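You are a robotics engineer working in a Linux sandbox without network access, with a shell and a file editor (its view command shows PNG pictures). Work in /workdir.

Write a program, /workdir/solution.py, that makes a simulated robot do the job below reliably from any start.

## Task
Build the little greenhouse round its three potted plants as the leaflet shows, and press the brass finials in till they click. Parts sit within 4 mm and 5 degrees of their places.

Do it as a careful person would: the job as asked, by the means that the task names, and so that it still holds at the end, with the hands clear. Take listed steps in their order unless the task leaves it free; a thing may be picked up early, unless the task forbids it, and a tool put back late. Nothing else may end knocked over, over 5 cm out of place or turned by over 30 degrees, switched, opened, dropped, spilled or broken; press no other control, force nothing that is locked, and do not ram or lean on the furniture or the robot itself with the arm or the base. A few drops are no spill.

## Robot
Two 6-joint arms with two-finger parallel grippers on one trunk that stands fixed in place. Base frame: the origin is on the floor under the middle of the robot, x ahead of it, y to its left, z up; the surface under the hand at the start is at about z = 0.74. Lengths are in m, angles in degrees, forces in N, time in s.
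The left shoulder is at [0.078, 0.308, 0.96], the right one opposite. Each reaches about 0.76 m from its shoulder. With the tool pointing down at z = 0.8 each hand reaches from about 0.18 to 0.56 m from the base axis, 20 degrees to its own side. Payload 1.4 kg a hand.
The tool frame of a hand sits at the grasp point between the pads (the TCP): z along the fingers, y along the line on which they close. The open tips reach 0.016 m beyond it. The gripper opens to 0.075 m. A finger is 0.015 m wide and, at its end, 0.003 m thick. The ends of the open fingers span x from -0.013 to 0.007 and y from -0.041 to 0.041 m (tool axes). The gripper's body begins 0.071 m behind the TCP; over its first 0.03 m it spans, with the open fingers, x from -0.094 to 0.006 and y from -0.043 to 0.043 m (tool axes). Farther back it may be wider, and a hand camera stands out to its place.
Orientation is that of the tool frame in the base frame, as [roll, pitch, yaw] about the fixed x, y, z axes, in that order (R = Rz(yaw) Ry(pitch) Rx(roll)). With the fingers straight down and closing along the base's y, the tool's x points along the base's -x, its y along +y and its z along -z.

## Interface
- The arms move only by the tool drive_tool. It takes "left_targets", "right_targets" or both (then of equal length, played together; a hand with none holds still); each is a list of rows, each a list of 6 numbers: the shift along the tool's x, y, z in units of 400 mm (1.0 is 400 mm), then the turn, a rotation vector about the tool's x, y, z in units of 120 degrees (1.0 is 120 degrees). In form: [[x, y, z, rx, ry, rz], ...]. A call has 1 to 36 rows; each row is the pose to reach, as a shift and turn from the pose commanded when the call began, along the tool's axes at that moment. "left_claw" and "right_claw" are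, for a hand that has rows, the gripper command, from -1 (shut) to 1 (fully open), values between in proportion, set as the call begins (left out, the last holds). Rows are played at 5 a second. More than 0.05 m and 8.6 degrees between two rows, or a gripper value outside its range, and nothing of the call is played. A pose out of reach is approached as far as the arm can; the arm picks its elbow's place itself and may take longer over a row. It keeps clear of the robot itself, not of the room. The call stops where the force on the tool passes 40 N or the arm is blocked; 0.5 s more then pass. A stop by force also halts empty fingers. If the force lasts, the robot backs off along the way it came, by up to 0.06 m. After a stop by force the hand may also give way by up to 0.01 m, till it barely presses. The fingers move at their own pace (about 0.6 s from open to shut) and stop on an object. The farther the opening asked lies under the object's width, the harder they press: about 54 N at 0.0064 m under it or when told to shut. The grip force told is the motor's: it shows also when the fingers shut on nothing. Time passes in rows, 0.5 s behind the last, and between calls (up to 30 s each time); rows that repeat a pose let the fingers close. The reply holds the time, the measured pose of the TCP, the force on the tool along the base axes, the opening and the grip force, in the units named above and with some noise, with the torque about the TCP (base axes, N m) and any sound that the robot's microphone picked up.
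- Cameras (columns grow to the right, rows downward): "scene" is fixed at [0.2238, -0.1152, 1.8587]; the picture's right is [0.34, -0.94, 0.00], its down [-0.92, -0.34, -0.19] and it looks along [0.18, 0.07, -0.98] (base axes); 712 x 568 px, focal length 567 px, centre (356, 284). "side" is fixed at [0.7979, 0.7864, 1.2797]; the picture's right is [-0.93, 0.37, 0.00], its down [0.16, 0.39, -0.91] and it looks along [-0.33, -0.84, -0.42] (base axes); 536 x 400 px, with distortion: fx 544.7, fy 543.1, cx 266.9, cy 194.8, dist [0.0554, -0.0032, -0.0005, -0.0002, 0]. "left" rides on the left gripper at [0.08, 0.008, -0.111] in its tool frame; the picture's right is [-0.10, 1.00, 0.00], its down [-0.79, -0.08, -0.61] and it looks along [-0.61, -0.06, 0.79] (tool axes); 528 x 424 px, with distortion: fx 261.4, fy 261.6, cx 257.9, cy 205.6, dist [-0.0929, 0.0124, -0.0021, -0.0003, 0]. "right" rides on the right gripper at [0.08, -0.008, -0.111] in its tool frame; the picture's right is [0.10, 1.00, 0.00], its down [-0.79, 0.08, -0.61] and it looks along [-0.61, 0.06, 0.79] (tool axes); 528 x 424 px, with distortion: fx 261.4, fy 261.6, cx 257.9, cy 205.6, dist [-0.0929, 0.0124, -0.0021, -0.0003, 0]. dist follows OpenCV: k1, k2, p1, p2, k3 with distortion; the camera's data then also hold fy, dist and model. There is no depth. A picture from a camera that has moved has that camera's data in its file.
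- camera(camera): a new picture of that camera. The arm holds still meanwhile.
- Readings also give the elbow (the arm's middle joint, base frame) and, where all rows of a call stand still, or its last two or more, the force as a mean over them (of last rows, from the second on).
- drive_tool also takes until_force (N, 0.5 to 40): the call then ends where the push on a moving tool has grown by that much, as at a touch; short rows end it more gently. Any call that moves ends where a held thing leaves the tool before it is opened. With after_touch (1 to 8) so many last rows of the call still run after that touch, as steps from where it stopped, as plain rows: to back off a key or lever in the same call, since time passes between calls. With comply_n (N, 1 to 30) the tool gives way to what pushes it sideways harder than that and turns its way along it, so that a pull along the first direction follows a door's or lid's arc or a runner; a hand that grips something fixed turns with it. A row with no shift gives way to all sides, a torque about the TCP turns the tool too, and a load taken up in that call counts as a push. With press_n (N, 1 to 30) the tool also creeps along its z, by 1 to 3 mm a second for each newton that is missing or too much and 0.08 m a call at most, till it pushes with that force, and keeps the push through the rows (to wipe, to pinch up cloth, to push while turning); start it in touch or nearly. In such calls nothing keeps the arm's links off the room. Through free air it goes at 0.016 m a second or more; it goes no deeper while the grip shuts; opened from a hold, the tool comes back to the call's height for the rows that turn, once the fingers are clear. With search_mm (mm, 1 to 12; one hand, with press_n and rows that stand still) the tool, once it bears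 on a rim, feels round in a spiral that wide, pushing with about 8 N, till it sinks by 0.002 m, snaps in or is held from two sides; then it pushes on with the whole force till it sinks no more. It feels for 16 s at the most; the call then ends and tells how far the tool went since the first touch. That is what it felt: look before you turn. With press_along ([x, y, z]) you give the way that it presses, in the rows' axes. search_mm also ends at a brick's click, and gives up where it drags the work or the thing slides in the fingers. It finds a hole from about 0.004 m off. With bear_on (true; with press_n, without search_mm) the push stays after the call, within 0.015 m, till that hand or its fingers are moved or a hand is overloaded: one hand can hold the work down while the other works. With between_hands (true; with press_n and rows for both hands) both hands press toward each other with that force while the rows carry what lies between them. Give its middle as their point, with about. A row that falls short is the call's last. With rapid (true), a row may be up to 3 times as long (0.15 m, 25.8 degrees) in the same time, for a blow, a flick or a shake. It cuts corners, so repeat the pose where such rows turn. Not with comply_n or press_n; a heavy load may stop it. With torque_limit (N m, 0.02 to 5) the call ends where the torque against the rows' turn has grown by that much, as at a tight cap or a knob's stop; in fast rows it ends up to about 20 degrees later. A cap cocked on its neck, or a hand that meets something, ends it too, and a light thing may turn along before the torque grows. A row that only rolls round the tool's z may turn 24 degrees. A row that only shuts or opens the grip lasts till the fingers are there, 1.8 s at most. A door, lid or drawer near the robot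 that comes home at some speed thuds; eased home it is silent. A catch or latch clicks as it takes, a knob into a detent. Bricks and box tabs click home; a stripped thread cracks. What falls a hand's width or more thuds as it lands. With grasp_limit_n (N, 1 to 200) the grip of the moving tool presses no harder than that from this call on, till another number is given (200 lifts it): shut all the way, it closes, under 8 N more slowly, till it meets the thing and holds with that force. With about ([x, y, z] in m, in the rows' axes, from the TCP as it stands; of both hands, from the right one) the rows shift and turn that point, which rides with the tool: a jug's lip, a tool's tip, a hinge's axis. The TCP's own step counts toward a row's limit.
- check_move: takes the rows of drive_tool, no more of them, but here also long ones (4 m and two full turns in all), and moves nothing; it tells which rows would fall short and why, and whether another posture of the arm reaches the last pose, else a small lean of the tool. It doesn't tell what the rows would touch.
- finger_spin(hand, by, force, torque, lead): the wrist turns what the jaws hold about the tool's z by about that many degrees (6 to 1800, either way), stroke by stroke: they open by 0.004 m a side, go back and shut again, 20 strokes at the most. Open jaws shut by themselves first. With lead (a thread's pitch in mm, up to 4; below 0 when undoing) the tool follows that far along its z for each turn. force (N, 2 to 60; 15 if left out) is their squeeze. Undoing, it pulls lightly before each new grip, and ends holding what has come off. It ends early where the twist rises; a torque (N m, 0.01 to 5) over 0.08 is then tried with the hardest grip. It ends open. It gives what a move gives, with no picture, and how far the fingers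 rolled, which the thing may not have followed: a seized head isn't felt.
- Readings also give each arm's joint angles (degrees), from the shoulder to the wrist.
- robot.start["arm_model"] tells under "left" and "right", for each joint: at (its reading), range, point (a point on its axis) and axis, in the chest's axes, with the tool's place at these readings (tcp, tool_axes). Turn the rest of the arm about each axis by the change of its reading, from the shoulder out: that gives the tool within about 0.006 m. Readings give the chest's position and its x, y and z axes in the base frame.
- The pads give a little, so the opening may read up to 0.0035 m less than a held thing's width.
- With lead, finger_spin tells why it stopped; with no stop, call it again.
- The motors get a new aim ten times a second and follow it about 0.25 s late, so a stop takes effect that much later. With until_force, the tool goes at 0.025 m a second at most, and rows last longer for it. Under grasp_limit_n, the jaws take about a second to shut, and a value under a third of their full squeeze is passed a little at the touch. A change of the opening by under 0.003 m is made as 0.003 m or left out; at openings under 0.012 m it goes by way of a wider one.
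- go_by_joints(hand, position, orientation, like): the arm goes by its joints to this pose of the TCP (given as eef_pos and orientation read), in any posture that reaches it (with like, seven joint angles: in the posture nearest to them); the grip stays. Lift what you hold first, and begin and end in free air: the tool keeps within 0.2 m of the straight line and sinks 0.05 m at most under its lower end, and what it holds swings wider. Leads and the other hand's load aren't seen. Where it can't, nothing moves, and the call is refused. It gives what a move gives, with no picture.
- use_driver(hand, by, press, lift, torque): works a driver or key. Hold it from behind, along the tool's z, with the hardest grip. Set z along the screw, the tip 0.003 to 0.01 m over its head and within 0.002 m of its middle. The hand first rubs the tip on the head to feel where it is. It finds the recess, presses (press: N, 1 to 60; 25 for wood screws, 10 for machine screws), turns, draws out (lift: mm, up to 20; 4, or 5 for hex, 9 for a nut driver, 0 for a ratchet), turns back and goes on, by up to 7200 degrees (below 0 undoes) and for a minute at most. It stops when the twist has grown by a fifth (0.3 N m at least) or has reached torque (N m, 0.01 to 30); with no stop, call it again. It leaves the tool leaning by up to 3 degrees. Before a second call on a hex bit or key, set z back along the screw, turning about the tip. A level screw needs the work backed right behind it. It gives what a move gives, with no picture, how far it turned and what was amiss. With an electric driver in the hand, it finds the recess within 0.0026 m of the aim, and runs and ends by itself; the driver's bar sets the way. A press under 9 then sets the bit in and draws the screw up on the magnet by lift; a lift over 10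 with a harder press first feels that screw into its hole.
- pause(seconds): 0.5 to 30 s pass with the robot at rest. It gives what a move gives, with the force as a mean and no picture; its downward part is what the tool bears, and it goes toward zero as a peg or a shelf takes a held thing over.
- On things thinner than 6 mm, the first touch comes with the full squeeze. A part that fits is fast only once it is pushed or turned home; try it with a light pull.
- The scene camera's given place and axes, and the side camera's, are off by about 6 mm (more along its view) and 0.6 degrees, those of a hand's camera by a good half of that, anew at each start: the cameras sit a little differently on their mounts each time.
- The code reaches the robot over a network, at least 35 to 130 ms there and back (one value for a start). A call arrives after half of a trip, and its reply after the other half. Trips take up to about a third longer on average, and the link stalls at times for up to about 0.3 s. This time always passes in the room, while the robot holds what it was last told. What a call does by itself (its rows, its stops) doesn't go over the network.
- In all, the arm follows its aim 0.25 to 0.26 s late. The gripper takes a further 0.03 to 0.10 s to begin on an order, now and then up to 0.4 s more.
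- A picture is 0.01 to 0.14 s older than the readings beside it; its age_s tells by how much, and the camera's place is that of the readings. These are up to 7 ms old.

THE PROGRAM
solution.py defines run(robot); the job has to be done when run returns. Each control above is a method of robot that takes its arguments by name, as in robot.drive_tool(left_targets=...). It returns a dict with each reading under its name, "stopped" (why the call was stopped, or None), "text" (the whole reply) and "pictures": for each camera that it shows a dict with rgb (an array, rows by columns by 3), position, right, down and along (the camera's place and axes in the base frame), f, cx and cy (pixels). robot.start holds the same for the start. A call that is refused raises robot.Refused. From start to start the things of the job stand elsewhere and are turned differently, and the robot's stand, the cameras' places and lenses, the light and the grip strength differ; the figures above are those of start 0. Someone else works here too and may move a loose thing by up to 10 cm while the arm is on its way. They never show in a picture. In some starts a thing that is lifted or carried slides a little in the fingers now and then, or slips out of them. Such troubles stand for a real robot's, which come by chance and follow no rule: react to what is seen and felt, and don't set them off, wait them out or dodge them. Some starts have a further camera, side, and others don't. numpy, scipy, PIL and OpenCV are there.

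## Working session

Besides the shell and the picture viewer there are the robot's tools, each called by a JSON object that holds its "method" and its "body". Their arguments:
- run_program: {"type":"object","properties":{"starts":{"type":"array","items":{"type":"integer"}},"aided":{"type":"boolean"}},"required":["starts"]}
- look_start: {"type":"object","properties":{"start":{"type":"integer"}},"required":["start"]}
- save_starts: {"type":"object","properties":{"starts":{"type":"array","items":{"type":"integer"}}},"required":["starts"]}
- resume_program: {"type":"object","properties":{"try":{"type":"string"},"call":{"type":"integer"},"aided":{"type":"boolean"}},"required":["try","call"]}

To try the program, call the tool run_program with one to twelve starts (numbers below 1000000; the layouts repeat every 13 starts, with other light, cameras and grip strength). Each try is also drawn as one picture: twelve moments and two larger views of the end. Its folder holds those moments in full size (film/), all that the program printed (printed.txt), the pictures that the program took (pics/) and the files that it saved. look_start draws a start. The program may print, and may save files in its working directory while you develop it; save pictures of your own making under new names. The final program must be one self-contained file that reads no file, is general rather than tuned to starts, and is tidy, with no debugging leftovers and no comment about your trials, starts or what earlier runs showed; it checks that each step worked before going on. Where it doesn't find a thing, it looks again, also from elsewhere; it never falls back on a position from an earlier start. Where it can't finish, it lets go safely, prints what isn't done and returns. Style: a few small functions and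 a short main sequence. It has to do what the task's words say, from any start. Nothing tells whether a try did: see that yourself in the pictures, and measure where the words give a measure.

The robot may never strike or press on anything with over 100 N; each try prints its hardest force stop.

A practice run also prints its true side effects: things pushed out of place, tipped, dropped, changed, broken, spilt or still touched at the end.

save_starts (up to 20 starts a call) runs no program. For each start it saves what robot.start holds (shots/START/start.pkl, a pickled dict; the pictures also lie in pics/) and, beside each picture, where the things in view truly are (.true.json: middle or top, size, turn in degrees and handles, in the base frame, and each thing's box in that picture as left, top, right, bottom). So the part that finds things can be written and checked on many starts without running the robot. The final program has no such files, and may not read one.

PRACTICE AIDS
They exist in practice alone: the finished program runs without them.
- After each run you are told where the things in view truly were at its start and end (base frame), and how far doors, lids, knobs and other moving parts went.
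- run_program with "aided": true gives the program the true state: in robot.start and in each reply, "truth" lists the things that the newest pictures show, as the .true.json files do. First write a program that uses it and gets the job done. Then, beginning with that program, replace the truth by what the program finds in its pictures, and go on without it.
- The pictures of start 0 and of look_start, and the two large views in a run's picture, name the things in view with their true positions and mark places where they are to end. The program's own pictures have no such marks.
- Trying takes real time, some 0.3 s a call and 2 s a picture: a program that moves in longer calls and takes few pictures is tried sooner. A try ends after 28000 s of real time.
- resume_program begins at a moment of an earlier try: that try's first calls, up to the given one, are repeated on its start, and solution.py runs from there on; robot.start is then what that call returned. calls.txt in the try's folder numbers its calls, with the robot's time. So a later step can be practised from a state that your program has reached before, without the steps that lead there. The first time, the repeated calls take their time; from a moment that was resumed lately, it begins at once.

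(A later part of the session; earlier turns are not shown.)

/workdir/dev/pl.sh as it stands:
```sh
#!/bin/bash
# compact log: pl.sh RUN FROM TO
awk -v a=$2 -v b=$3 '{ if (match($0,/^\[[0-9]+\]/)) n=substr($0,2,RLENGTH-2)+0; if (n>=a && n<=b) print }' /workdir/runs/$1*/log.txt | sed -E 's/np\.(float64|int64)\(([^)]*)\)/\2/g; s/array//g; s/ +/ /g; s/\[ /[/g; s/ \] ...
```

View /tmp/a.jpg

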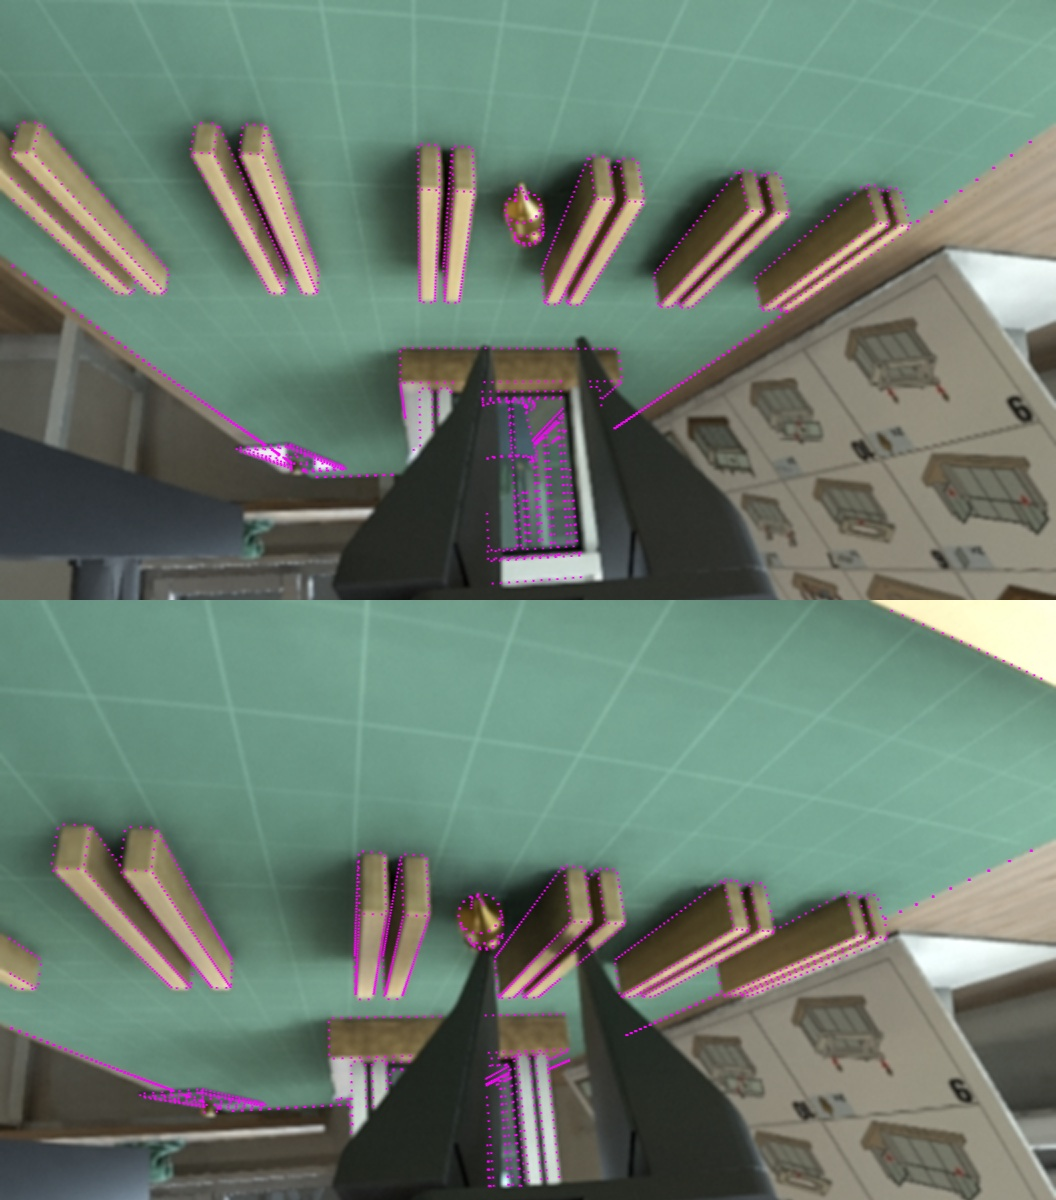

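```bash
cd /workdir && cat src/e_shop.py
```

```text
# ---------------------------------------------------------------- the workplace: what is where, looking at it, and getting about in it

STANDOFF, BRASSY = 0.035, 0.27


class Trouble(Exception):
    """A step did not work as planned; the caller looks again and tries anew."""


class GivingUp(Exception):
    """There is no use in trying on."""


def sliding(millimetres):
    """The doubt about the base or the mat when it may have slid so far."""
    return doubt((millimetres, millimetres, 0.02), (0.01, 0.01, 0.5 * millimetres))


class Part(Body):
    def __init__(self, name, parent, local, unsure):
        super().__init__(name, KINDS[name].shape)
        self.kind, self.home, self.width, self.inspected = KINDS[name], None, 0.0, False
        self.shown = self.due = self.plain = 0.0  # share of its edges in the last look, their number, and the share from overhead
        self.put(parent, local, unsure)

    def middle(self):
        return apply(self.pose, self.shape.middle)[0]

    def feet(self):
        return apply(self.local, self.kind.feet)

    @property
    def tiny(self):
        """True for a finial that lies about. It is told by its colour, not by its edges."""
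        return self.name == "finial" and self.parent.name == "mat"

    def slip(self, millimetres, degrees):
        """The doubt that comes of sliding between the pads, along a rack, or about on what the part stands on."""
        if self.parent.name == "mat" and self.name not in LOOSE and self.local[2, 2] > 0.98:
            return doubt(millimetres * np.array([0.15, 1, 0.15]), degrees * np.array([0.15, 0.4, 0.15]))
        square, pivot = (Y, 0 * Z) if self.parent.name == "hand" else (Z, apply(self.local, self.shape.middle)[0])
        carry = adjoint(inv(self.local) @ pose(pivot))
        return carry @ doubt(millimetres * (1 - square), degrees * square) @ carry.T

    def unsettle(self, millimetres, degrees):
        self.doubt = self.doubt + self.slip(millimetres, degrees) + doubt(millimetres / 4, degrees / 4)


class Shop:
    def __init__(self, robot):
        self.robot, self.random = robot, np.random.default_rng(0)
        self.arms = [Arm(self, hand) for hand in HANDS]
        for arm in self.arms:
            arm.read(robot.start)
            arm.lens = View(robot.start["pictures"][arm.hand], arm.eye)
        self.mat, self.trunk = Body("mat", mat_shape()), Body("trunk", TRUNK)
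        self.base, self.room = Body("base", base_shape(), self.mat), Body("room", surroundings())
        self.base.doubt = sliding(0.5)
        self.parts, self.mirages, self.leads, self.given_up, self.heard, self.overhead = [], [], [], [], "", None
        self.berths = [(name, self.mat, pose(place)) for name, place in RACKED]

    def call(self, control, **arguments):
        try:
            reply = getattr(self.robot, control)(**arguments)
        except self.robot.Refused as reason:
            raise Trouble(f"the robot refuses: {reason}") from None
        for arm in self.arms if control != "camera" else ():
            arm.read(reply)
        self.heard += str(reply.get("heard") or "")
        return reply

    def forget(self, part):
        """Give a part up as lost, and note where to look for it first. What is given up twice at one spot is a mirage."""
        self.parts.remove(part)
        spot = apply(inv(self.mat.pose), part.middle())[0]
        self.mirages += [spot] * (part.parent is self.mat)
        self.leads.append(spot * (1, 1, 0))
        for arm in self.arms:
            arm.held = None if arm.held is part else arm.held

    def check_holds(self):
        for arm in self.arms:
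            if (part := arm.held) and arm.opening < max(part.width - 0.005, 0.0009):
                self.forget(part)
                raise Trouble(f"the {part.name} has slipped out")

    def jolt(self, millimetres):
        """Allow for the base having slid on the mat, and the parts on it having shifted in their play."""
        self.base.doubt = self.base.doubt + sliding(millimetres)
        for part in self.parts:
            if part.parent is self.base:
                part.doubt = part.doubt + doubt((0.4, 0.4, 0.1), 0.2)

    def other(self, arm):
        return self.arms[arm is self.arms[0]]

    def holder(self):
        return next((arm for arm in self.arms if arm.held), None)

    def standing(self, but=None):
        """All that is not carried."""
        return [self.mat, self.base, self.room, self.trunk] + [p for p in self.parts if p.hangs_on(self.mat) and p is not but]

    def obstacles(self, arm):
        other = self.other(arm)
        return self.standing() + other.bodies + [other.held] * bool(other.held)

    def everything(self):
        return [self.mat, self.base, self.room, self.trunk] + self.parts + self.arms[0].bodies + self.arms[1].bodies

    def picture(self, camera):
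        return self.call("camera", camera=camera)["pictures"][camera]

    def view(self, arm):
        return View(self.picture(arm.hand), arm.eye)

    def look(self, arms, wanted=None):
        """Take pictures from these hands, and fit the hands and the parts in sight to them. True if the wanted part shows."""
        views = [self.view(arm) for arm in arms]
        if not (wanted and wanted.tiny):
            self.fit(arms, views, wanted)
            return bool(wanted) and wanted.shown > 0.4
        self.fit(arms, views, None)
        wanted.shown, local, unsure = by_colour(self, wanted, views[0], 0.015)
        if wanted.shown > BRASSY:
            wanted.put(self.mat, local, unsure)
        return wanted.shown > BRASSY

    def fit(self, arms, views, wanted):
        scene, movers = self.everything(), [arm for arm in self.arms if arm in arms or (wanted and arm.held is wanted)]
        slopes = [arm.errors.slopes(arm.q, arm.strain) for arm in movers]
        for arm, H in zip(movers, slopes):
            arm.body.doubt = H @ arm.errors.cov @ H.T + doubt(0.1, 0.02)
        loose, built = ([root] + [p for p in self.parts if p.parent is root and p is not wanted and not p.tiny] for root in (self.mat, self.base))
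        shaken = self.base.doubt[0, 0] > 0.001 ** 2
        for arm, view in zip(arms, views):
            rough_fit(arm.body, outlines([view], loose + built * (not shaken), scene, 8))
        if shaken:
            rough_fit(self.base, outlines(views, built, scene, 6))
        for arm, view in zip(arms, views):
            fine_fit([arm.body] + [self.base] * bool(shaken), outlines([view], loose + built, scene, 8), (5.0, 3.0))
        if shaken:
            refind(self.base, built, views, scene, sliding(6))
        for arm, view in zip(arms, views):
            if support(outlines([view], loose + built, scene, 8)) < 0.25:
                arm.body.local, view.lost = arm.body.expected, True
        if wanted:
            self.make_out(wanted, views, scene)
        for reaches, spacing in (((3.0,), 6), ((2.0, 1.5), 4)):
            lines = outlines([v for v in views if not v.lost], loose + built, scene, 1.5 * spacing)
            lines += outlines(views, [wanted] * bool(wanted), scene, 0.6 * spacing)
            parts = [p for p in self.parts if any(o.body is p for o in lines)]
            left = fine_fit([arm.body for arm in movers] + parts + [self.base], lines, reaches)
        self.base.put(self.mat, self.base.local, left[-6:, -6:] + sliding(0.1))
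        blocks = [left[i:i + 6, i:i + 6] for i in range(0, len(left), 6)]
        for part in self.parts:
            own = [o for o in lines if o.body is part]
            part.shown, part.due = support(own), sum(o.worth.sum() for o in own)
        for part, rest in zip(parts, blocks[len(movers):]):
            part.put(part.parent, *((part.local, rest + doubt(0.2, 0.2)) if part.shown > 0.35 else (part.expected, part.doubt)))
        for arm, H, rest in zip(movers, slopes, blocks):
            arm.errors.learn(H, arm.body.doubt, rest, twist_of(inv(arm.body.expected) @ arm.body.local))
            arm.update()

    def make_out(self, part, views, scene):
        """Get a part near its pose in the pictures. It may have slid or swung, and one that lies may be the other way round."""
        middle, unsure, tries = apply(part.local, part.shape.middle)[0], part.doubt, []
        lies, sight = part.parent is self.mat and abs(part.local[2, 2]) < 0.5, unit(views[0].eye.pose[:3, 3] - part.middle())
        starts = [part.local]
        if lies and part.name == "post" and abs(sight @ part.pose[:3, 2]) < 0.7:
            starts.append(pose(middle, turn(Z, 180)) @ pose(-middle) @ part.local)
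        stages = [(0, 1, starts), (1, 0.72, starts)]
        if part.parent is self.base:
            starts += [pose(drop * Z) @ part.local for drop in part.kind.drops[1:]]
            part.doubt, lines = doubt(0.6, 0.5), outlines(views, [part], scene, 3)
            fine_fit([part], lines, (3.0, 2.0))
            tries.append((support(lines) + 0.15 * (support(lines) > 0.45), starts[0], part.local, part.doubt))
        if part.parent.name == "hand":
            down = -part.parent.pose[2, :3] * (1, 0, 1)
            stages.append((2, 0.45, [pose(way * down, turn(Y, angle)) @ part.local for way in (0, 0.012) for angle in (0, -18, 18, -40, 40)][1:]))
        for stage, enough, some in stages:
            for start in some if max([t[0] for t in tries], default=0) <= enough else ():
                part.put(part.parent, start)
                part.doubt = unsure + bool(stage) * part.slip(6, 7)
                for unknown in [part.slip(6, 7) + doubt(0.1, 0.1)] * bool(stage) + [unsure + doubt(1.0, 0.7)]:
                    rough_fit(part, outlines(views, [part], scene, 3), unknown)
                for reach in (4.0, 2.5):
                    lines = outlines(views, [part], scene, 3)
                    fine_fit([part], lines, (reach,))
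                tries.append((support(lines) - 0.06 * stage, start, part.local, part.doubt))
        _, part.expected, part.local, part.doubt = max(tries, key=lambda t: t[0])

    def insight(self, arm, part, free):
        """What a look from an arm would tell of some bodies, going by the edges near the feet of a held part."""
        feet, H = apply(part.pose, part.kind.feet), 0
        near = [b for b in [self.base] + self.parts if b.shape.distance(apply(inv(b.pose), feet)).min() < 0.04]
        for o in outlines([arm.lens], near, self.everything(), 6):
            J = np.einsum("ni,nij->nj", o.normal, o.motion(free))
            away = norm(apply(o.body.pose, o.points)[:, None] - feet).min(1)
            H = H + J.T @ (J * (o.worth * o.sure / (1 + (away / 0.03) ** 2))[:, None])
        return H

    def blur(self, arm, T, ways):
        """For each set of joint angles of the other arm, the doubt that a look would leave about the feet of a part held at a pose."""
        part, watcher, blurs = arm.held, self.other(arm), []
        arm.show(arm.ik(T))
        free, feet = [arm.body, part, watcher.body], apply(part.pose, part.kind.feet)
        known = np.linalg.inv(block_diag(doubt(3, 1), part.slip(3, 4) + doubt(1, 1), doubt(3, 1))) + self.insight(arm, part, free)
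        J = np.concatenate([shifts(body.pose, feet) for body in free[:2]], 2) * np.array([1, 1, 0.4])[:, None]
        for q in ways:
            watcher.show(q)
            left = np.linalg.inv(known + self.insight(watcher, part, free))[:12, :12]
            blurs.append(np.sqrt(np.einsum("nij,jk,nik->n", J, left, J).mean()))
        for each in self.arms:
            each.show(each.q)
        return np.array(blurs)

    def gaps(self, arm, q, opening, bodies):
        """How far the arm and its load keep from the bodies, at each set of joint angles."""
        balls, own = arm.balls(q, opening)
        if arm.held:
            balls = np.concatenate([balls, carried(arm.frames(q)[-1] @ arm.held.local, arm.held.kind.balls)], -2)
        own = np.minimum(own + 0.02, clearance(balls, [self.trunk]) + 0.01)
        return np.minimum(clearance(balls, [body for body in bodies if body is not self.trunk]), own)

    def kept_upright(self, arm, ways):
        """These ways with more corners, each turned so that the held pot stands upright there."""
        inner = np.concatenate([np.linspace(ways[:, k], ways[:, k + 1], n + 1, axis=1)[:, 1:] for k, n in enumerate((1, 5, 1))], 1)[:, :-1]
        T = arm.frames(inner)[-1] @ arm.held.local
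        inner = arm.ik(pose(T[..., :3, 3], rot(np.cross(T[..., :3, 2], Z)) @ T[..., :3, :3]) @ inv(arm.held.local))
        ways = np.concatenate([ways[:, :1], inner, ways[:, -1:]], 1)
        halfway = arm.frames((ways[:, 1:] + ways[:, :-1]) / 2)[-1] @ arm.held.local
        return ways[np.all(arm.room(inner) > 2, 1) & np.all(halfway[..., 2, 2] > 0.93, 1)]

    def route(self, arm, goal, opening):
        """Corners of a clear way to the goal: straight if possible, else the shortest among some random raised ones."""
        bodies, start = self.obstacles(arm), arm.q
        ends = self.gaps(arm, np.array([start, goal]), opening, bodies)
        upright = arm.held and arm.held.name in POTS and (arm.frames(np.array([start, goal]))[-1] @ arm.held.local)[:, 2, 2].min() > 0.95
        lift = np.array([0, -1, 0.1, 0.9, 0, 0])
        for spread in (0, 0.05, 0.12, 0.2, 0.12, 0.2, 0.3, 0.2, 0.3, 0.45, 0.45):
            count = 80 if spread else 1
            shares = self.random.uniform((0, 0.7), (0.3, 1), (count, 2))[..., None]
            vias = start + shares * (goal - start) + spread * self.random.normal(size=(count, 2, 6))
            vias += (0.35 + spread) * bool(spread) * self.random.uniform(size=(count, 2, 1)) * lift
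            vias = np.clip(vias, np.minimum(LOW + 0.12, np.minimum(start, goal)), np.maximum(HIGH - 0.12, np.maximum(start, goal)))
            ways = np.concatenate([np.broadcast_to(start, (count, 1, 6)), vias, np.broadcast_to(goal, (count, 1, 6))], 1)
            ways = self.kept_upright(arm, ways) if upright else ways
            ways = ways[np.argsort(norm(np.diff(ways, axis=1) * (1, 1, 1, 0.6, 0.5, 0.3)).sum(1))]
            for some in (ways[i:i + 8] for i in range(0, len(ways), 8)):
                counts = [14] + [26 // (ways.shape[1] - 3)] * (ways.shape[1] - 3) + [14]
                q = np.concatenate([np.linspace(some[:, k], some[:, k + 1], n, axis=1) for k, n in enumerate(counts)], 1)
                tips = fk(arm.hand, q)[..., :3, 3]
                gone, ahead = tips - tips[:, :1], tips - tips[:, -1:]
                needed = np.minimum(ends[0] + 0.2 * norm(gone), ends[1] + 0.2 * norm(ahead)) - 0.003
                lowest = np.minimum(tips[:, :1, 2] + 0.5 * norm(gone[..., :2]), tips[:, -1:, 2] + 0.5 * norm(ahead[..., :2])) - 0.01
                clear = np.all((tips[..., 2] > np.minimum(lowest, MAT_TOP + 0.09)) & (q[..., 1] > min(start[1], goal[1], 0) - 0.2), 1)
                clear &= tips[..., 2].max(1) < tips[:, (0, -1), 2].max(1, initial=1.0) + 0.2
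                clear[clear] = np.all(self.gaps(arm, q[clear], opening, bodies) >= np.minimum(needed[clear], 0.022), 1) if clear.any() else False
                if clear.any():
                    return some[clear.argmax()]
        return None

    def draw_off(self, arm):
        """Move a hand a little backward or upward, by the way with the most room."""
        T = arm.body.pose
        ways = np.array([unit(k * Z - (1 - k) * T[:3, 2] + 1e-6) for k in (0.5, 0.75, 0.25, 1, 0)])
        q = arm.ik(pose(ways[:, None] * STANDOFF * np.array([0.2, 0.45, 0.7, 1])[:, None]) @ T)
        gaps = self.gaps(arm, q, arm.opening, self.obstacles(arm))
        way = ways[(gaps.min(1) + 0.1 * gaps.mean(1) + 0.002 * np.minimum(arm.room(q).min(1) - 2, 0)).argmax()]
        arm.line(pose(STANDOFF * way) @ T, 0.007)

    def go(self, arm, goal, opening=None, alone=False):
        """Bring an arm to these joint angles, with the other one out of the way if need be."""
        other, width = self.other(arm), max(arm.opening, opening or 0)
        movable = not (alone or other.held)
        if movable and self.gaps(arm, goal[None], width, other.bodies)[0] < 0.025:
            self.park(other)
        if self.gaps(arm, arm.q[None], width, self.obstacles(arm))[0] < 0.008:
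            self.draw_off(arm)
        corners = self.route(arm, goal, width)
        if corners is None and movable:
            self.park(other)
            corners = self.route(arm, goal, width)
        if corners is None:
            self.draw_off(arm)
            corners = self.route(arm, goal, width)
        if corners is None or not arm.travel(corners, opening):
            arm.shunned.append(arm.frames(goal)[-1])
            raise Trouble(f"no clear way for the {arm.hand} arm")

    def resting(self, arm):
        return np.radians([55 * SIDE[arm.hand], 0, -5, 75, 0, 0])

    def park(self, arm):
        if norm(arm.q - self.resting(arm)) > 0.15:
            self.go(arm, self.resting(arm), alone=True)

    def clear_away(self):
        """Park both arms, the one with more room first."""
        for arm in sorted(self.arms, key=lambda a: -SIDE[a.hand] * a.body.pose[1, 3]):
            self.park(arm)

    def watch(self, arm, points, keep_off=(), near=0.2, steep=0.6, judge=None):
        """Bring an arm's camera to where it sees the points best, clear of the given bodies. A judge may add costs of its own."""
        count, middle = 15000, points.mean(0)
        back = turn(Z, self.random.uniform(0, 360, count)) @ turn(Y, self.random.uniform(5, 80, count)) @ Z
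        side = unit(np.cross(Z, back))
        aimed = np.stack([side, np.cross(-back, side), -back], -1) @ turn(Z, self.random.uniform(-180, 180, count)) @ turn(X, -19)
        q = np.vstack([arm.q, arm.ik(pose(middle + back * self.random.uniform(near, near + 0.18, (count, 1)), aimed) @ inv(arm.eye.local))])
        q = q[((arm.room(q) > 6) & (np.abs(q[:, 4]) < 1.1)) | (np.arange(len(q)) == 0)][:1000]
        balls, own = arm.balls(q, 0.0)
        clear = (own > 0.01) & (clearance(balls, self.standing() + list(keep_off), 0.04) > 0.03)
        if not clear.any():
            return False
        q = q[clear]
        tools = arm.frames(q)[-1]
        eyes = tools @ arm.eye.local
        seen = apply(inv(eyes), points)
        framed = (np.abs(seen[..., 0]) < 0.75 * seen[..., 2]) & (np.abs(seen[..., 1] + 0.38 * seen[..., 2]) < 0.32 * seen[..., 2])
        costs = 6 * norm(seen).mean(1) + 4 * (1 - framed.mean(1)) + 0.25 * norm(q - arm.q) + 0.4 * (norm(q - arm.q) > 0) + 2 * arm.qualms(tools)
        costs += 1.5 * (unit(eyes[:, :3, 3] - middle)[:, 2] - steep) ** 2
        best = np.argsort(costs)[:60]
        for i in best:
            rays = points - eyes[i, :3, 3]
            costs[i] += 4 * np.mean(cast(self.standing() + list(keep_off), eyes[i, :3, 3], unit(rays))[0] < norm(rays) - 0.02)
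        best = best[np.argsort(costs[best])[:24]]
        goal = q[best[(costs[best] + (judge(q[best]) if judge else 0)).argmin()]]
        if norm(goal - arm.q) > 0:
            self.go(arm, goal, 0.0)
        return True
```

```bash
cd /workdir && cat src/g_find.py
```

```text
# ---------------------------------------------------------------- finding the kit and its loose parts

def camera_pose(picture):
    return pose(picture["position"], np.array([picture["right"], picture["down"], picture["along"]]).T)


def level_grid(low, high, height, grain):
    x, y = np.meshgrid(*(np.arange(a, b + grain / 2, grain) for a, b in zip(low, high)), indexing="ij")
    return np.stack([x, y, np.full(x.shape, height)], -1)


def from_above(bodies, reach, grain):
    """The height and material of some bodies, seen from straight above on a square grid."""
    half = np.ceil(reach / grain) * grain
    grid = level_grid((-half, -half), (half, half), 0.0, grain)
    depth, material, _ = cast(bodies, 20 * Z, unit(grid.reshape(-1, 3) - 20 * Z))
    return 20 - depth.reshape(grid.shape[:2]), material.reshape(grid.shape[:2])


def scene_view(shop):
    return View(shop.picture("scene"), shop.overhead)


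def find_kit(shop, picture):
    """Place the mat, and the scene camera with it. False if the picture does not bear it out."""
    shop.overhead = Body("scene camera")
    shop.overhead.put(None, camera_pose(picture), doubt((6, 6, 10), 0.6))
    view, grid = View(picture, shop.overhead), level_grid((-0.1, -0.9), (1.2, 0.9), MAT_TOP, 0.004)
    tone = sample(view.tones, view.project(grid))
    green = np.clip((-0.12 - tone[..., 1]) / 0.1, 0, 1).astype(np.float32)
    found = []
    for yaw in range(-12, 13, 3):
        shop.mat.put(None, pose(R=turn(Z, yaw)))
        material = from_above([shop.mat, shop.base], 0.48, 0.004)[1]
        mat = (material == MATERIAL["mat"]).astype(np.float32)
        score = cv2.filter2D(green, -1, 2 * mat - cv2.dilate(mat, np.ones((35, 35))), borderType=cv2.BORDER_CONSTANT)
        found.append((score.max(), yaw, grid.reshape(-1, 3)[score.argmax()]))
    _, yaw, middle = max(found, key=lambda f: f[0])
    shop.mat.put(None, pose(middle, turn(Z, yaw)), doubt((15, 15, 0.3), (0.02, 0.02, 3)))
    shop.room.put(None, shop.mat.pose)
    shop.parts = [Part(name, shop.mat, pose(place), doubt(0.8, 0.8)) for name, place in RACKED]
    for reaches in ((6.0, 4.0), (3.0, 2.0)):
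        lines = outlines([view], [shop.mat, shop.base] + shop.parts, shop.everything())
        fine_fit([shop.mat, shop.overhead], lines, reaches)
        shop.room.put(None, shop.mat.pose)
    return support([o for o in lines if o.body is shop.base]) > 0.4


def lying(shape, x, y, R):
    """The pose of a part that lies in this attitude with its middle over a point, and the doubt about it."""
    corners = (shape.corners - shape.middle) @ R.T + (x, y, 0)
    under = corners[corners[:, 2] < corners[:, 2].min() + 0.002]
    on, beside = margin(np.array([x, y])) > 0.003, margin(under).max() < 0
    if np.ptp(corners, axis=0).max() < 0.04:  # too small to lie across the edge
        on, beside = margin(np.array([x, y])) > -0.003, True
    height, unsure = (0, 0.5) if on else (-TABLE_DEPTH, 0.7) if beside else (-TABLE_DEPTH / 2, 4)
    axes = np.kron(np.eye(2), R.T)
    spread = doubt((3, 3, unsure), (2 * unsure, 2 * unsure, np.degrees(0.005 / norm(shape.high - shape.low))))
    return pose((x, y, height - corners[:, 2].min()), R) @ pose(-shape.middle), axes @ spread @ axes.T


def evidence(shop, view, grid, materials):
    """For some materials, how much more the picture looks like them than like the bare mat or table, from 0 to 1."""
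    origin, points = view.eye.pose[:3, 3], apply(shop.mat.pose, grid)
    uv = view.project(points)
    coarse = points[::2, ::2]
    behind = cast(shop.everything(), origin, unit(coarse.reshape(-1, 3) - origin))[1].reshape(coarse.shape[:2])
    behind = np.kron(behind, np.ones((2, 2), int))[:len(grid), :grid.shape[1]]
    behind[~view.inside(uv) | (apply(inv(view.eye.pose), points)[..., 2] < 0)] = MATERIAL["clutter"]
    tone = sample(view.tones, uv)
    mat, table = behind == MATERIAL["mat"], np.isin(behind, (MATERIAL["table"], MATERIAL["unknown"]))
    usual = [np.median(tone[ground], 0) if ground.sum() > 200 else TONES[MATERIAL[name]]
             for ground, name in ((mat, "mat"), (behind == MATERIAL["table"], "table"))]
    near = [cv2.dilate(ground.astype(np.uint8), np.ones((5, 5))) > 0 for ground in (mat, table)]
    free, found = cv2.erode((mat | table).astype(np.uint8), np.ones((2, 2))), {}
    for m in materials:
        glinting = m == MATERIAL["brass"]
        weights = (0.25 if glinting else 1, 1, 1)
        bare = np.min([np.where(n, norm((tone - colour) * weights), 9) for n, colour in zip(near, usual)], 0)
        off = norm((tone - usual[0] + TONES[MATERIAL["mat"]] - TONES[m]) * weights)
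        share = 0.8 * bare ** 2 / (bare ** 2 + off ** 2 + 0.0025) * np.exp(-8 * off ** 2) if glinting else bare / (bare + off + 0.03)
        found[m] = (free * share).astype(np.float32)
    return found


def candidates(shop, view, name, R, count, area=mm((-300, -460), (260, 560)), grain=0.002):
    """The places in an area where a part in this attitude looks most likely from above, as (score, x, y, attitude)."""
    kind = KINDS[name]
    reach = norm(kind.shape.high - kind.shape.middle) + 0.008
    height, material = from_above([Body(name, kind.shape, None, lying(kind.shape, 0, 0, R)[0])], reach, grain / 2)
    there = np.isfinite(height).astype(np.uint8)
    ring = np.subtract(*(cv2.dilate(there, np.ones((1 + round(width / grain),) * 2)) for width in (0.024, 0.008)))
    sizes = {m: np.sqrt(np.sum(material == m)) for m in np.unique(material[there > 0])}
    stencils = {m: 4 * ((material == m) / size ** 2 - ring / ring.sum()) * size / sum(sizes.values()) for m, size in sizes.items()}
    grid = level_grid(*area, np.median(height[there > 0]) - 0.008 * (name in POTS), grain)
    grid[..., 2] -= TABLE_DEPTH * (margin(grid) < 0)
    likely = evidence(shop, view, grid, sizes)
    yaws = np.arange(0, 360 / len(kind.turns) if R[2, 2] > 0.99 else 360, np.degrees(2 * grain / reach))
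    scores = np.zeros((len(yaws),) + grid.shape[:2], np.float32)
    for (i, yaw), m in itertools.product(enumerate(yaws), sizes):
        spin = cv2.getRotationMatrix2D((len(there) // 2,) * 2, yaw, 1)
        stencil = cv2.warpAffine(cv2.GaussianBlur(stencils[m], (3, 3), 0), spin, there.shape)[::2, ::2]
        scores[i] += cv2.filter2D(likely[m], -1, stencil, borderType=cv2.BORDER_CONSTANT)
    best, yaw, found = scores.max(0), yaws[scores.argmax(0)], []
    ground = apply(shop.mat.pose, grid.reshape(-1, 3) * (1, 1, 0) + 0.005 * Z)
    gaps = [body.shape.distance(apply(inv(body.pose), ground)).reshape(best.shape) for body in (shop.mat, shop.room)]
    best[(np.min(gaps, 0) < 0.004) | (np.min(gaps, 0) > 0.0145)] = 0  # in a rack or behind the leaflet, or off the table
    for _ in range(count):
        i = np.unravel_index(best.argmax(), best.shape)
        found.append((best[i], *grid[i][:2], turn(Z, yaw[i]) @ R))
        best[norm(grid - grid[i]) < 0.015] = 0
    return found


def silhouette(view, shape, T, middle, scale, half):
    """A shape's picture, on a square grid of this scale and half width about a pixel."""
    stencil = np.zeros((2 * half + 1,) * 2, np.uint8)
    for corners in np.split((view.project(apply(T, shape.corners)) - middle) / scale + half, len(shape.material)):
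        cv2.fillConvexPoly(stencil, cv2.convexHull(np.round(16 * corners).astype(np.int32)), 1, shift=4)
    return stencil.astype(np.float32)


def brass_in(view, uv, scene, distance):
    """How much yellower than its surroundings each pixel of a grid is, from 0 to 1, and whether nothing nearer hides it."""
    _, green, blue = np.moveaxis(np.log(sample(view.rgb, uv) + 4), -1, 0)
    ground = cv2.morphologyEx(cv2.blur(green - blue, (5, 5)), cv2.MORPH_OPEN, cv2.getStructuringElement(cv2.MORPH_ELLIPSE, (37, 37)))
    yellow, coarse = green - blue - np.maximum(ground, np.median(green - blue)), uv[1::3, 1::3]
    depth = cast(scene, view.eye.pose[:3, 3], view.rays(coarse))[0].reshape(coarse.shape[:2])
    clear = cv2.resize(np.float32((depth > distance - 0.012) & view.inside(coarse, 1)), green.shape)
    return np.clip(yellow / max(0.75 * np.percentile(yellow, 100 - 25000 / yellow.size), 0.15), 0, 1) * clear, clear


def by_colour(shop, finial, view, reach):
    """Fit a lying finial by its colour, since its edges mislead on the brown table. Gives the fit's quality, the pose and its doubt."""
    shape, local, origin, grain, half = finial.shape, finial.local, view.eye.pose[:3, 3], 0.0005, 48
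    scene, start = [body for body in shop.everything() if body is not finial], apply(inv(shop.mat.pose), origin)[0]
    for turns, reach in ((np.arange(0, 360, 10), reach), (np.arange(-8, 9, 2), 0.003)):
        at = apply(local, shape.middle)[0]
        middle, scale = view.project(apply(shop.mat.pose, at)[0]), grain * view.focal[0] / norm(at - start)
        steps = np.arange(-half - int(reach / grain), half + int(reach / grain) + 1)
        uv, fits = middle + scale * np.stack(np.meshgrid(steps, steps), -1), []
        brass, clear = brass_in(view, uv, scene, norm(at - start))
        for angle in turns:
            R = turn(Z, angle) @ local[:3, :3]
            stencil = silhouette(view, shape, shop.mat.pose @ pose(at, R) @ pose(-shape.middle), middle, scale, half)
            _, score, _, corner = cv2.minMaxLoc(cv2.matchTemplate(np.float32(brass - 0.5 * clear), stencil, cv2.TM_CCORR))
            fits.append((score * (1 + 0.04 * finial.inspected * np.cos(np.radians(angle))), corner, R, stencil))
        _, (i, j), R, stencil = max(fits, key=lambda fit: fit[0])
        ray = view.rays(uv[j + half, i + half])[0] @ shop.mat.pose[:3, :3]
        for _ in range(2):
            x, y, _ = start + ray * (apply(local, shape.middle)[0, 2] - start[2]) / ray[2]
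            local, unsure = lying(shape, x, y, R)
    brass, clear = (image[j:j + 2 * half + 1, i:i + 2 * half + 1] for image in (brass, clear))
    along = 30 * unit(np.subtract(*view.project(apply(shop.mat.pose @ local, mm((0, 0, 0), (0, 0, 30))))))
    streak = sum(cv2.warpAffine(stencil, np.c_[np.eye(2), s * along], stencil.shape) for s in BOTH)  # a wooden edge goes on, a finial ends
    ring = cv2.dilate(stencil, np.ones((17, 17))) - stencil
    return (brass * (stencil - 0.4 * streak)).sum() / (np.maximum(clear, 0.5) * stencil + brass * ring).sum(), local, unsure


def bear_out(shop, view, part):
    """Fit a guessed part to a view. Gives the share of it that shows."""
    scene = shop.everything() + [part]
    if part.tiny:
        quality, local, unsure = by_colour(shop, part, view, 0.006)
        part.put(shop.mat, local, unsure)
        return quality
    if view.eye is not shop.overhead and part.parent is shop.mat and outlines([view], [part], scene, 2):
        shop.make_out(part, [view], scene)
    if lines := outlines([view], [part], scene, 2):
        fine_fit([part], lines, (2.5, 2.0))
        part.put(part.parent, part.local, part.doubt)
    return support(lines)


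def sightings(shop, view, name):
    """Parts of this name that a view may show, lying about or standing in a berth, each with its merit."""
    kind, close, found = KINDS[name], view.eye is not shop.overhead, []
    guesses = [(score, Part(name, shop.mat, *lying(kind.shape, x, y, attitude))) for R in kind.rests[:1 + close]
               for score, x, y, attitude in candidates(shop, view, name, R, 5)]
    guesses += [(None, Part(name, parent, place, doubt(1.5, 1.5))) for what, parent, place in shop.berths if what == name and close]
    taken = 2 * [p.middle() for p in shop.parts] + [apply(shop.mat.pose, spot)[0] for spot in shop.mirages]
    others = [body for body in shop.standing() if body is not shop.room]
    for score, part in guesses:
        borne = bear_out(shop, view, part) if view.inside(view.project(part.middle()), -60) else 0
        part.plain = 0 if close else borne
        if borne <= 0 or sum(norm(part.middle() - place) < 0.012 for place in taken) >= 2:
            continue
        free = clearance(carried(pose(0.005 * Z) @ part.pose, kind.balls)[None], others)[0] > -0.005
        if score is None:
            found.append((2.5 * (borne - 0.45) * (not part.tiny), part))
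        elif free and borne > (BRASSY if part.tiny else 0.5) * close:
            found.append((score * (0.4 + borne) + 0.5 * max(borne - 0.7, 0), part))
    return found


def search(shop, view, least):
    """Add to the known parts the missing ones that a view shows, the plainest first. Gives them with their merits."""
    names, found = missing(shop), []
    while names:
        rivals = set(names) & set(POTS) if names[0] in POTS else names[:1]
        merit, part = max([s for name in sorted(rivals) for s in sightings(shop, view, name)], key=lambda s: s[0], default=(0, None))
        if merit > least:
            shop.parts.append(part)
            found.append((merit, part))
            names.remove(part.name)
        else:
            names = [name for name in names if name not in rivals]
    return found


def fit_mount(shop, arm):
    """Find how a hand's camera sits from where it sees the fingers."""
    shots = []
    for opening in (OPEN, 0.02):
        arm.grip(opening)
        shots.append((shop.view(arm), hand_bodies(arm.opening)))
    for _, (palm, *_) in shots:
        palm.put(None, arm.body.pose)
    arm.eye.put(arm.body, MOUNTS[arm.hand], doubt(2.5, 0.25))
    for reaches in ((7.0, 4.0), (3.0, 2.0)):
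        fine_fit([arm.eye], [o for view, hand in shots for o in outlines([view], hand[1:], hand)], reaches)


def get_bearings(shop, arm):
    """Learn an arm's errors by looking at the kit from a few sides."""
    for i, middle in enumerate([mm(-20, 60 * SIDE[arm.hand], 20), mm(-90, 200, 20), mm(-40, 0, 20)]):
        shop.watch(arm, apply(shop.mat.pose, middle + mm((-90, -120, 0), (90, 120, 0), (-90, 120, 0), (90, -120, 0))), near=0.3 - 0.03 * i)
        if i == 0:
            fit_mount(shop, arm)
        shop.look([arm])
    shop.park(arm)


def spare(shop, name):
    return [p for p in shop.parts if p.name == name and p.home is None]


def missing(shop):
    return list((Counter(LOOSE + [name for name, _ in RACKED]) - Counter(p.name for p in shop.parts)).elements())


def hover(shop, spot, reach, **wishes):
    """Bring a hand camera over a spot of the mat. Gives its arm."""
    points = apply(shop.mat.pose, spot + np.c_[reach * SQUARE, np.zeros(4)])
    arms = shop.arms[::1 if points[:, 1].mean() > 0 else -1]
    return next((arm for arm in arms if shop.watch(arm, points, **wishes)), None)


def peer(shop, spot):
    """Search round a spot of the mat with a hand camera."""
    if missing(shop) and (arm := hover(shop, spot, 0.08, near=0.22, steep=0.9)):
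        shop.look([arm])
        search(shop, shop.view(arm), 0.25)


def inspect(shop, finial):
    """See from straight above which way a finial points. The views on the way to a grip often show it end-on."""
    arm = hover(shop, apply(finial.local, finial.shape.middle)[0], 0.03, near=0.16, steep=1.5)
    if arm and not shop.look([arm], finial):
        shop.forget(finial)
    finial.inspected = True


def follow_leads(shop):
    while (new := [p for p in shop.parts if p.tiny and not p.inspected]) or shop.leads:
        inspect(shop, new[0]) if new else peer(shop, shop.leads.pop())


def off_place(part, goal):
    weights = (0.6, 0.6, 1) if part.kind.slots else 1  # a pane leans with the posts
    return norm((apply(part.local, part.shape.corners) - apply(goal, part.shape.corners)) * weights).max()


def review(shop, part):
    """Look closely at a part that was built in. If it is gone or has shifted, its step is open again."""
    for steep in (0.9, 0.6):
        arm = hover(shop, apply(inv(shop.mat.pose), part.middle())[0], 0.05, steep=steep)
        part.unsettle(2, 2)
        if not arm or (shop.look([arm], part) and off_place(part, part.home) < 0.0045):
            return
    part.home = None
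    if part.shown <= 0.4:
        shop.forget(part)


def take_stock(shop, needed=None):
    """See from overhead that the spare parts and the top of the house lie as they did, and look for the missing parts:
    where they were last known to be, from overhead, and at last all over the mat."""
    follow_leads(shop)
    shop.clear_away()
    view, scene = scene_view(shop), shop.everything()
    for body, reach in ((shop.mat, 6), (shop.mat, 20), (shop.base, 10)):
        refind(body, [b for b in [shop.mat, shop.base] + shop.parts if b.hangs_on(body)], [view], scene, sliding(reach))
    for part in [p for p in shop.parts if p.name in LOOSE and p.home is None]:
        before = part.plain
        part.plain = by_colour(shop, part, view, 0.006)[0] if part.tiny else support(outlines([view], [part], scene, 2))
        if part.plain < 0.75 * before - 0.15:
            shop.forget(part)
    doubted = [p for p in shop.parts if p.name in ("ridge", "roof") and p.home is not None and support(outlines([view], [p], scene, 2)) < 0.45]
    for merit, part in search(shop, view, 0.1):
        if merit < 0.3:
            shop.forget(part)
            shop.berths.append((part.name, shop.mat, part.local))
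    for part in doubted:
        review(shop, part)
    follow_leads(shop)
    for _ in range(2 if missing(shop) != shop.given_up or (needed and not spare(shop, needed)) else 0):
        shop.leads = [mm(x, y, 0) for y, x in itertools.product((-330, -180, -30, 120, 270, 420), (10, -180))]
        follow_leads(shop)
        shop.mirages = [] if missing(shop) else shop.mirages
    shop.given_up = missing(shop)


def survey(shop):
    for arm in shop.arms:
        arm.sync()
        arm.travel(np.array([arm.q, shop.resting(arm)]))
    if not any(find_kit(shop, shop.picture("scene")) for _ in range(3)):
        raise Trouble("the kit is not in sight")
    search(shop, scene_view(shop), 0.3)
    for arm in shop.arms:
        get_bearings(shop, arm)
```

```bash
cd /workdir && for d in runs/03[0-9]_start*; do n=${d##*start}; [ -f $d/log.txt ] && echo "$d L$((n%13)): $(grep -h "take ('finial'" $d/log.txt | sed -E "s/.*'finial', '(.).*'at', \(\[([^]]*)\].*'tilt', ([0-9]+).*/\1[\2]t\3/; s/ +/ /g" | head -6 | tr '\n' ' ')"; done | cut -c1-260; cat dev/q23.py; cat dev/off.py
```

```text
runs/030_start14 L1: l[-18.5, 340.1, 5.9]t0 l[-119.8, 300.9, 5.9]t0 l[-51.6, 322.7, 5.9]t37 l[-64.1, 292.7, 6. ]t7 l[-51.4, 323.3, 5.8]t38 l[-115.3, 97.8, 5.9]t30 
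runs/030_start18 L5: l[ 21.7, 233.8, 5.9]t30 r[-160.8, 117. , 5.9]t37 l[ 21.7, 236.2, 5.9]t0 l[-205.9, 350.8, 5.9]t0 l[-206. , 351.2, 5.9]t0 l[-206. , 350.9, 5.9]t0 
runs/030_start22 L9: l[-187.3, 247.9, 6.2]t23 r[-127.4, 148.6, 5.9]t37 l[-147.2, 124.9, 6.2]t8 l[-123.2, 148.8, 6.2]t52 r[-123.4, 146.8, 6. ]t37 l[-147.6, 126.2, 6.1]t0 
runs/030_start24 L11: r[-214. , 59.2, 5.9]t0 r[-143.9, 36.4, 5.9]t38 
runs/031_start26 L0: 
runs/031_start27 L1: l[-18.5, 339.3, 6.3]t0 r[-161.4, 122. , 5.9]t30 l[-182.4, 288.4, 6.3]t15 l[-214.8, 287.2, 6.3]t30 l[-182.4, 288.5, 6.3]t15 r[-141.7, -74. , 6. ]t0 
runs/031_start28 L2: 
runs/031_start29 L3: 
runs/032_start39 L0: l[-214.5, 242.9, 5.9]t0 l[-210.7, 247.1, 5.9]t15 r[-141.6, 73.8, 5.9]t45 r[-164.6, 63.2, 5.9]t45 
runs/032_start42 L3: 
runs/032_start47 L8: r[-165.3, 234.4, 5.9]t38 r[-148.9, 343.4, 6.2]t38 r[-165. , 230.8, 5.9]t38 l[-172.4, 320.5, 6.3]t8 r[-165. , 230.8, 5.9]t38 r[-148. , 343.4, 6.2]t38 
runs/032_start51 L12: 
runs/033_start0 L0: 
runs/033_start3 L3: 
runs/033_start51 L12: 
runs/033_start7 L7: 
runs/034_start0 L0: 
runs/034_start3 L3: 
runs/034_start51 L12: 
runs/034_start7 L7: 
runs/035_start0 L0: 
runs/035_start1 L1: 
runs/035_start11 L11: 
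runs/035_start9 L9: 
runs/036_start18 L5: l[-210.7, 326.4, 6. ]t0 l[-204. , 295.8, 6. ]t0 
runs/036_start28 L2: l[-162.5, 467.1, -3. ]t0 l[-246.8, 278.4, -3.1]t0 l[-238.6, 309.7, -3.1]t0 
runs/036_start51 L12: l[-227.7, 176.8, -3.1]t8 r[-222.7, 203.9, -3.1]t8 l[-226.8, 205.7, -2.9]t8 
runs/036_start7 L7: l[-226.9, 181. , -3.1]t15 r[-258. , 181.5, -3.1]t7 
runs/037_start16 L3: l[-104.9, 318.6, 6.2]t30 l[-108.9, 323.5, 6. ]t15 l[ -4.1, 161. , 6.3]t7 l[-169.7, -95.3, 5.9]t45 l[-167. , -93.1, 5.9]t45 r[-158.1, -73.6, 5.9]t30 
runs/037_start20 L7: l[-230.7, 209.9, -3. ]t30 l[-223.9, 177.7, -3.1]t22 l[-229.6, 161.1, -3. ]t23 l[-223.9, 177.9, -3.1]t37 r[-232.2, 194.1, -3.1]t7 r[-223.6, 176.2, -3. ]t38 
runs/037_start25 L12: r[-75.5, 340.5, 6.3]t45 l[-110.5, 303.3, 6. ]t0 r[-79.6, 336.1, 6. ]t45 l[-215.2, 196.3, 6.1]t37 
runs/037_start35 L9: l[-206.2, 158.8, 6.3]t22 l[-194.6, 249.5, 5.9]t15 
runs/038_start21 L8: r[-249.7, 216.8, -3.1]t8 r[-249.5, 219. , -3. ]t7 r[-247.5, 220.5, -3. ]t7 r[-216.6, 210.9, -3. ]t15 r[-249.9, 221.4, -3. ]t15 r[-250.1, 219.5, -3.1]t15 
runs/038_start23 L10: l[-106.4, 411.6, 1.8]t8 l[-133.4, 391.9, 1.8]t45 l[-259.7, 365.1, -3.1]t0 l[-107.3, 406.7, 5.7]t48 l[-259.7, 365.2, -3.1]t0 l[-178.4, -93.9, 6.3]t37 
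runs/038_start38 L12: l[-221.6, 172.7, -3.1]t8 r[-220.4, 175.3, -3. ]t38 l[-222.7, 174.6, -3. ]t7 l[-226.9, 204.8, -3. ]t15 l[-222.2, 180.9, -3.1]t0 l[-230. , 203. , -3.1]t15 
runs/038_start41 L2: l[-184.3, 444.3, -3.1]t0 l[-163.4, 465.4, -3. ]t0 l[-246.5, 277.2, -3. ]t0 l[-239.4, 309.2, -3. ]t0 r[-153.3, 87.2, 6.7]t7 l[-134.2, 14.5, 5.8]t30 
runs/039_start52 L0: r[-63.6, 335. , 5.9]t30 l[-216.6, 246.5, 5.9]t15 l[-211.1, 247. , 5.9]t15 
runs/039_start53 L1: l[-19.1, 339.6, 5.9]t30 l[-13.7, 337.3, 5.9]t30 l[-182.3, 287.9, 5.9]t15 l[ -4.7, 289.5, 5.9]t45 
runs/039_start56 L4: r[-160.8, 130.6, 5.9]t45 l[-16.3, 215. , 5.9]t38 l[-12.4, 218.7, 5.9]t38 l[-12.6, 219.8, 5.9]t38 l[-10.5, 216.7, 5.9]t38 l[-10.5, 220.9, 5.9]t38 
runs/039_start57 L5: l[-204.7, 295.8, 5.9]t0 l[-165.2, 58.4, 5.9]t8 r[-169.7, 106.8, 5.9]t0 r[-177.4, 79.1, 5.9]t37 
exec(open('/workdir/dev/q22.py').read().split("if __name__=='__main__' and")[0])
R={}
for r,n,m,g in D:
    shop,v,part=setup(g);part.inspected=False
    q,local,_=by_colour(shop,part,v,0.015);mid=apply(local,part.shape.middle)[0]*1000
    R.setdefault(r,[]).append(f'{q*100:.0f}'+(f'({n}:{mid[0]:.0f},{mid[1]:.0f},{mid[2]:.0f})' if q<.4 or '038_start23' in r else ''))
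for r in R: print(r,*R[r])
"""offline shop from saved starts"""
import time,sys,pickle,json,glob
for f in sorted(glob.glob('/workdir/src/[a-i]_*.py')): exec(compile(open(f).read(),f,'exec'))
np.set_printoptions(precision=2,suppress=True,linewidth=200)
NAMES={'corner post':'post','wide pane':'wide','narrow pane':'narrow','gable':'gable','eaves frame':'eaves','ridge bar':'ridge','roof pane':'roof','small aloe pot':'blue','small moss pot':'red','small houseleek pot':'yellow'}
def truth(start):
    T={}
    for f in glob.glob(f'/workdir/shots/{start%13}/pics/*.true.json'):
        for t in json.load(open(f))['things']: T[(t['name'],tuple(t['centre']))]=t
    w=max(t['centre'] for t in T.values() if t['name']=='wide pane')
    K=pose((w[0]-.11,w[1]-.225,.749))
    return K,[(NAMES[t['name']],inv(K)@pose((*t['centre'][:2],t['foot_top_z'][0]),turn(Z,t['yaw']+90.))) for t in T.values()]
class Fake:
    def __init__(s,start): s.start=pickle.load(open(f'/workdir/shots/{start%13}/start.pkl','rb'))
def offline(start):
    shop=Shop(Fake(start));K,L=truth(start);shop.mat.put(None,K);shop.room.put(None,K)
    shop.parts=[Part(n,shop.mat,pose(p),doubt(.5,.5)) for n,p in RACKED]+[Part(n,shop.mat,T,doubt(1,1)) for n,T in L if n in LOOSE]
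    rng=np.random.default_rng(start)
    for n in ('roof','roof','finial','finial')[sum(p.name=='roof' for p in shop.parts):]:
        while 1:
            T=pose((rng.uniform(-.22,.1),rng.uniform(-.35,.35),.006*(n=='finial')),turn(Z,rng.uniform(0,360))@(turn(Y,90.) if n=='finial' else np.eye(3)))
            if clearance(carried(pose(.012*Z)@K@T,KINDS[n].balls)[None],shop.standing())[0]>.008:break
        shop.parts.append(Part(n,shop.mat,T,doubt(1,1)))
    return shop
def overlay(view,bodies,scene,s=2):
    im=cv2.resize(np.clip(view.rgb[...,::-1],0,255).astype(np.uint8),None,fx=s,fy=s,interpolation=cv2.INTER_CUBIC)
    for o in outlines([view],bodies,scene,3/s*1.5):
        for u in o.pixels(): cv2.circle(im,tuple(((u+.5)*s*16-8).astype(int)),8,(255,0,255),-1,cv2.LINE_AA,4)
    return im
def parked(start):
    L=pickle.load(open(f'/workdir/runs/009_start{start}/log.pkl','rb'));shop=Shop(Fake(start))
    for a in shop.arms: a.reading=a.aim=L[a.hand,0.075][2];a.update()
    return shop,L
def real(start):
    shop=Shop(Fake(start));K,L=truth(start);shop.mat.put(None,K);shop.room.put(None,K)
    shop.parts=[Part(n,shop.mat,T,doubt(1,1)) for n,T in pickle.load(open(f'/workdir/dev/found{start}.pkl','rb'))]
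    return shop
```

```bash
cd /workdir && sh dev/pl.sh 039_start56 1119 1165 | cut -c1-190; cat dev/q18.py
```

```text
[1119] settle False 14 [2.3 -0.2 -4.2] [0 -0.9 -0.1] n 4.0 bend 122
[1119] A setback: the fingers do not get round the finial.
[1123] stock ro 0.97 ro 0.81 fi 0.26
[1123] pick cost 12.4
[1123] take ('finial', 'left', 'at', ([-3.5, 223. , 5.9]), 'tilt', 38.0, 'w', 12.0, ([-9.5, 0 , 26.3]))
[1126] look l [-0.4 -0.9 1.1] finial 0.30 [0 -4.2 -8.4 -18. 0 0]
[1129] stock ro 0.96 ro 0.81 fi 0.28
[1129] pick cost 16.1
[1129] take ('finial', 'left', 'at', ([5.3, 219.8, 5.9]), 'tilt', 45.0, 'w', 12.0, ([-8.5, 0 , 27.5]))
[1132] look l [-0.2 -1.8 0.1] finial 0.27 [0 0 0 0 0 0]
[1133] look l [0 -0.1 0] finial 0.27 [0 0 0 0 0 0]
[1133] A setback: the finial is not where it was seen.
[1133] peer (['finial'], ([-9.6, 228.]))
[1136] look l [3. -1.9 0.7] 
[1137] search eye ['finial'] [('finial', 0.38, [-10.0, 225.0, 6.0])]
[1137] inspect (' ', ([-21.9, 237.1, 5.9]))
[1140] look l [5.5 0.7 -1.5] finial 0.38 [0 3.1 -1.9 20 0 0]
[1143] stock ro 0.97 ro 0.81 fi 0.28
[1143] pick cost 10.0
[1143] take ('finial', 'left', 'at', ([-10.8, 221.4, 5.9]), 'tilt', 38.0, 'w', 12.0, ([-9.5, 0 , 26.3]))
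[1146] look l [-1. -0.2 0.8] finial 0.38 [0 -3.4 -2.6 -8. 0 0]
[1148] look l [-0.1 -1.1 0.3] finial 0.25 [0 0 0 0 0 0]
[1150] look l [0.2 -0.4 0.4] finial 0.26 [0 0 0 0 0 0]
[1151] REPLY drive_tool stopped in row 4 (left hand): the force on the tool passed its limit at 40 N (the readings are from after the stop); the commanded pose is now the measured one None
[1152] A setback: the finial is out of reach.
[1156] stock ro 0.97 ro 0.81 fi 0.26
[1156] pick cost 14.2
[1156] take ('finial', 'left', 'at', ([-6.6, 220.5, 5.9]), 'tilt', 38.0, 'w', 12.0, ([-9.5, 0 , 26.3]))
[1159] look l [-0.6 -0.6 0.9] finial 0.27 [0 0 0 0 0 0]
[1160] look l [-0.1 0 0] finial 0.27 [0 0 0 0 0 0]
[1160] A setback: the finial is not where it was seen.
[1160] peer (['finial'], ([-15.8, 234.8]))
[1163] look l [-2.3 -2.3 0.4] 
[1164] search eye ['finial'] []
exec(open('/workdir/dev/rp.py').read().split("if __name__=='__main__':\n    run=")[0])
run=glob.glob('/workdir/runs/'+sys.argv[1]+'*')[0];n0,a,b=map(int,sys.argv[2:5]);hand=sys.argv[5]
shop,views,part=replay(run,n0);arm=shop.arms[HANDS.index(hand)]
L=pickle.load(open(run+'/log.pkl','rb'))
for n,name,args,rep in L:
    if a<=n<=b and name!='camera':
        arm.read(rep);T=inv(shop.base.pose)@arm.body.pose
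        balls,own=arm.balls(arm.q[None],arm.opening);best=[]
        for p in shop.parts:
            d=p.shape.distance(apply(inv(p.pose),balls[0,:,:3]))-balls[0,:,3];best.append((round(d.min()*1000,1),p.name,int(d.argmin())))
        print(n,name[:5],len(args.get(hand+'_targets',[])),(T[:3,3]*1000).round(),'z',T[:3,2].round(2),'x',T[:3,0].round(2),'eye',(apply(T,mm(86,0,-119))[0]*1000).round(),[(float(x),y,z) for x,y,z in sorted(best)[:2]],arm.force)
```

```bash
cd /workdir && python - <<'E'
import cv2,numpy as np
ims=[cv2.imread(f'runs/039_start56/look{n:04d}.jpg') for n in (969,1126,1140,1146,1148,1150)]
ims=[i[60:420,300:780] for i in ims]
cv2.imwrite('/tmp/a.jpg',np.vstack([np.hstack(ims[:3]),np.hstack(ims[3:])]))
E
```

```text
(no output)
```

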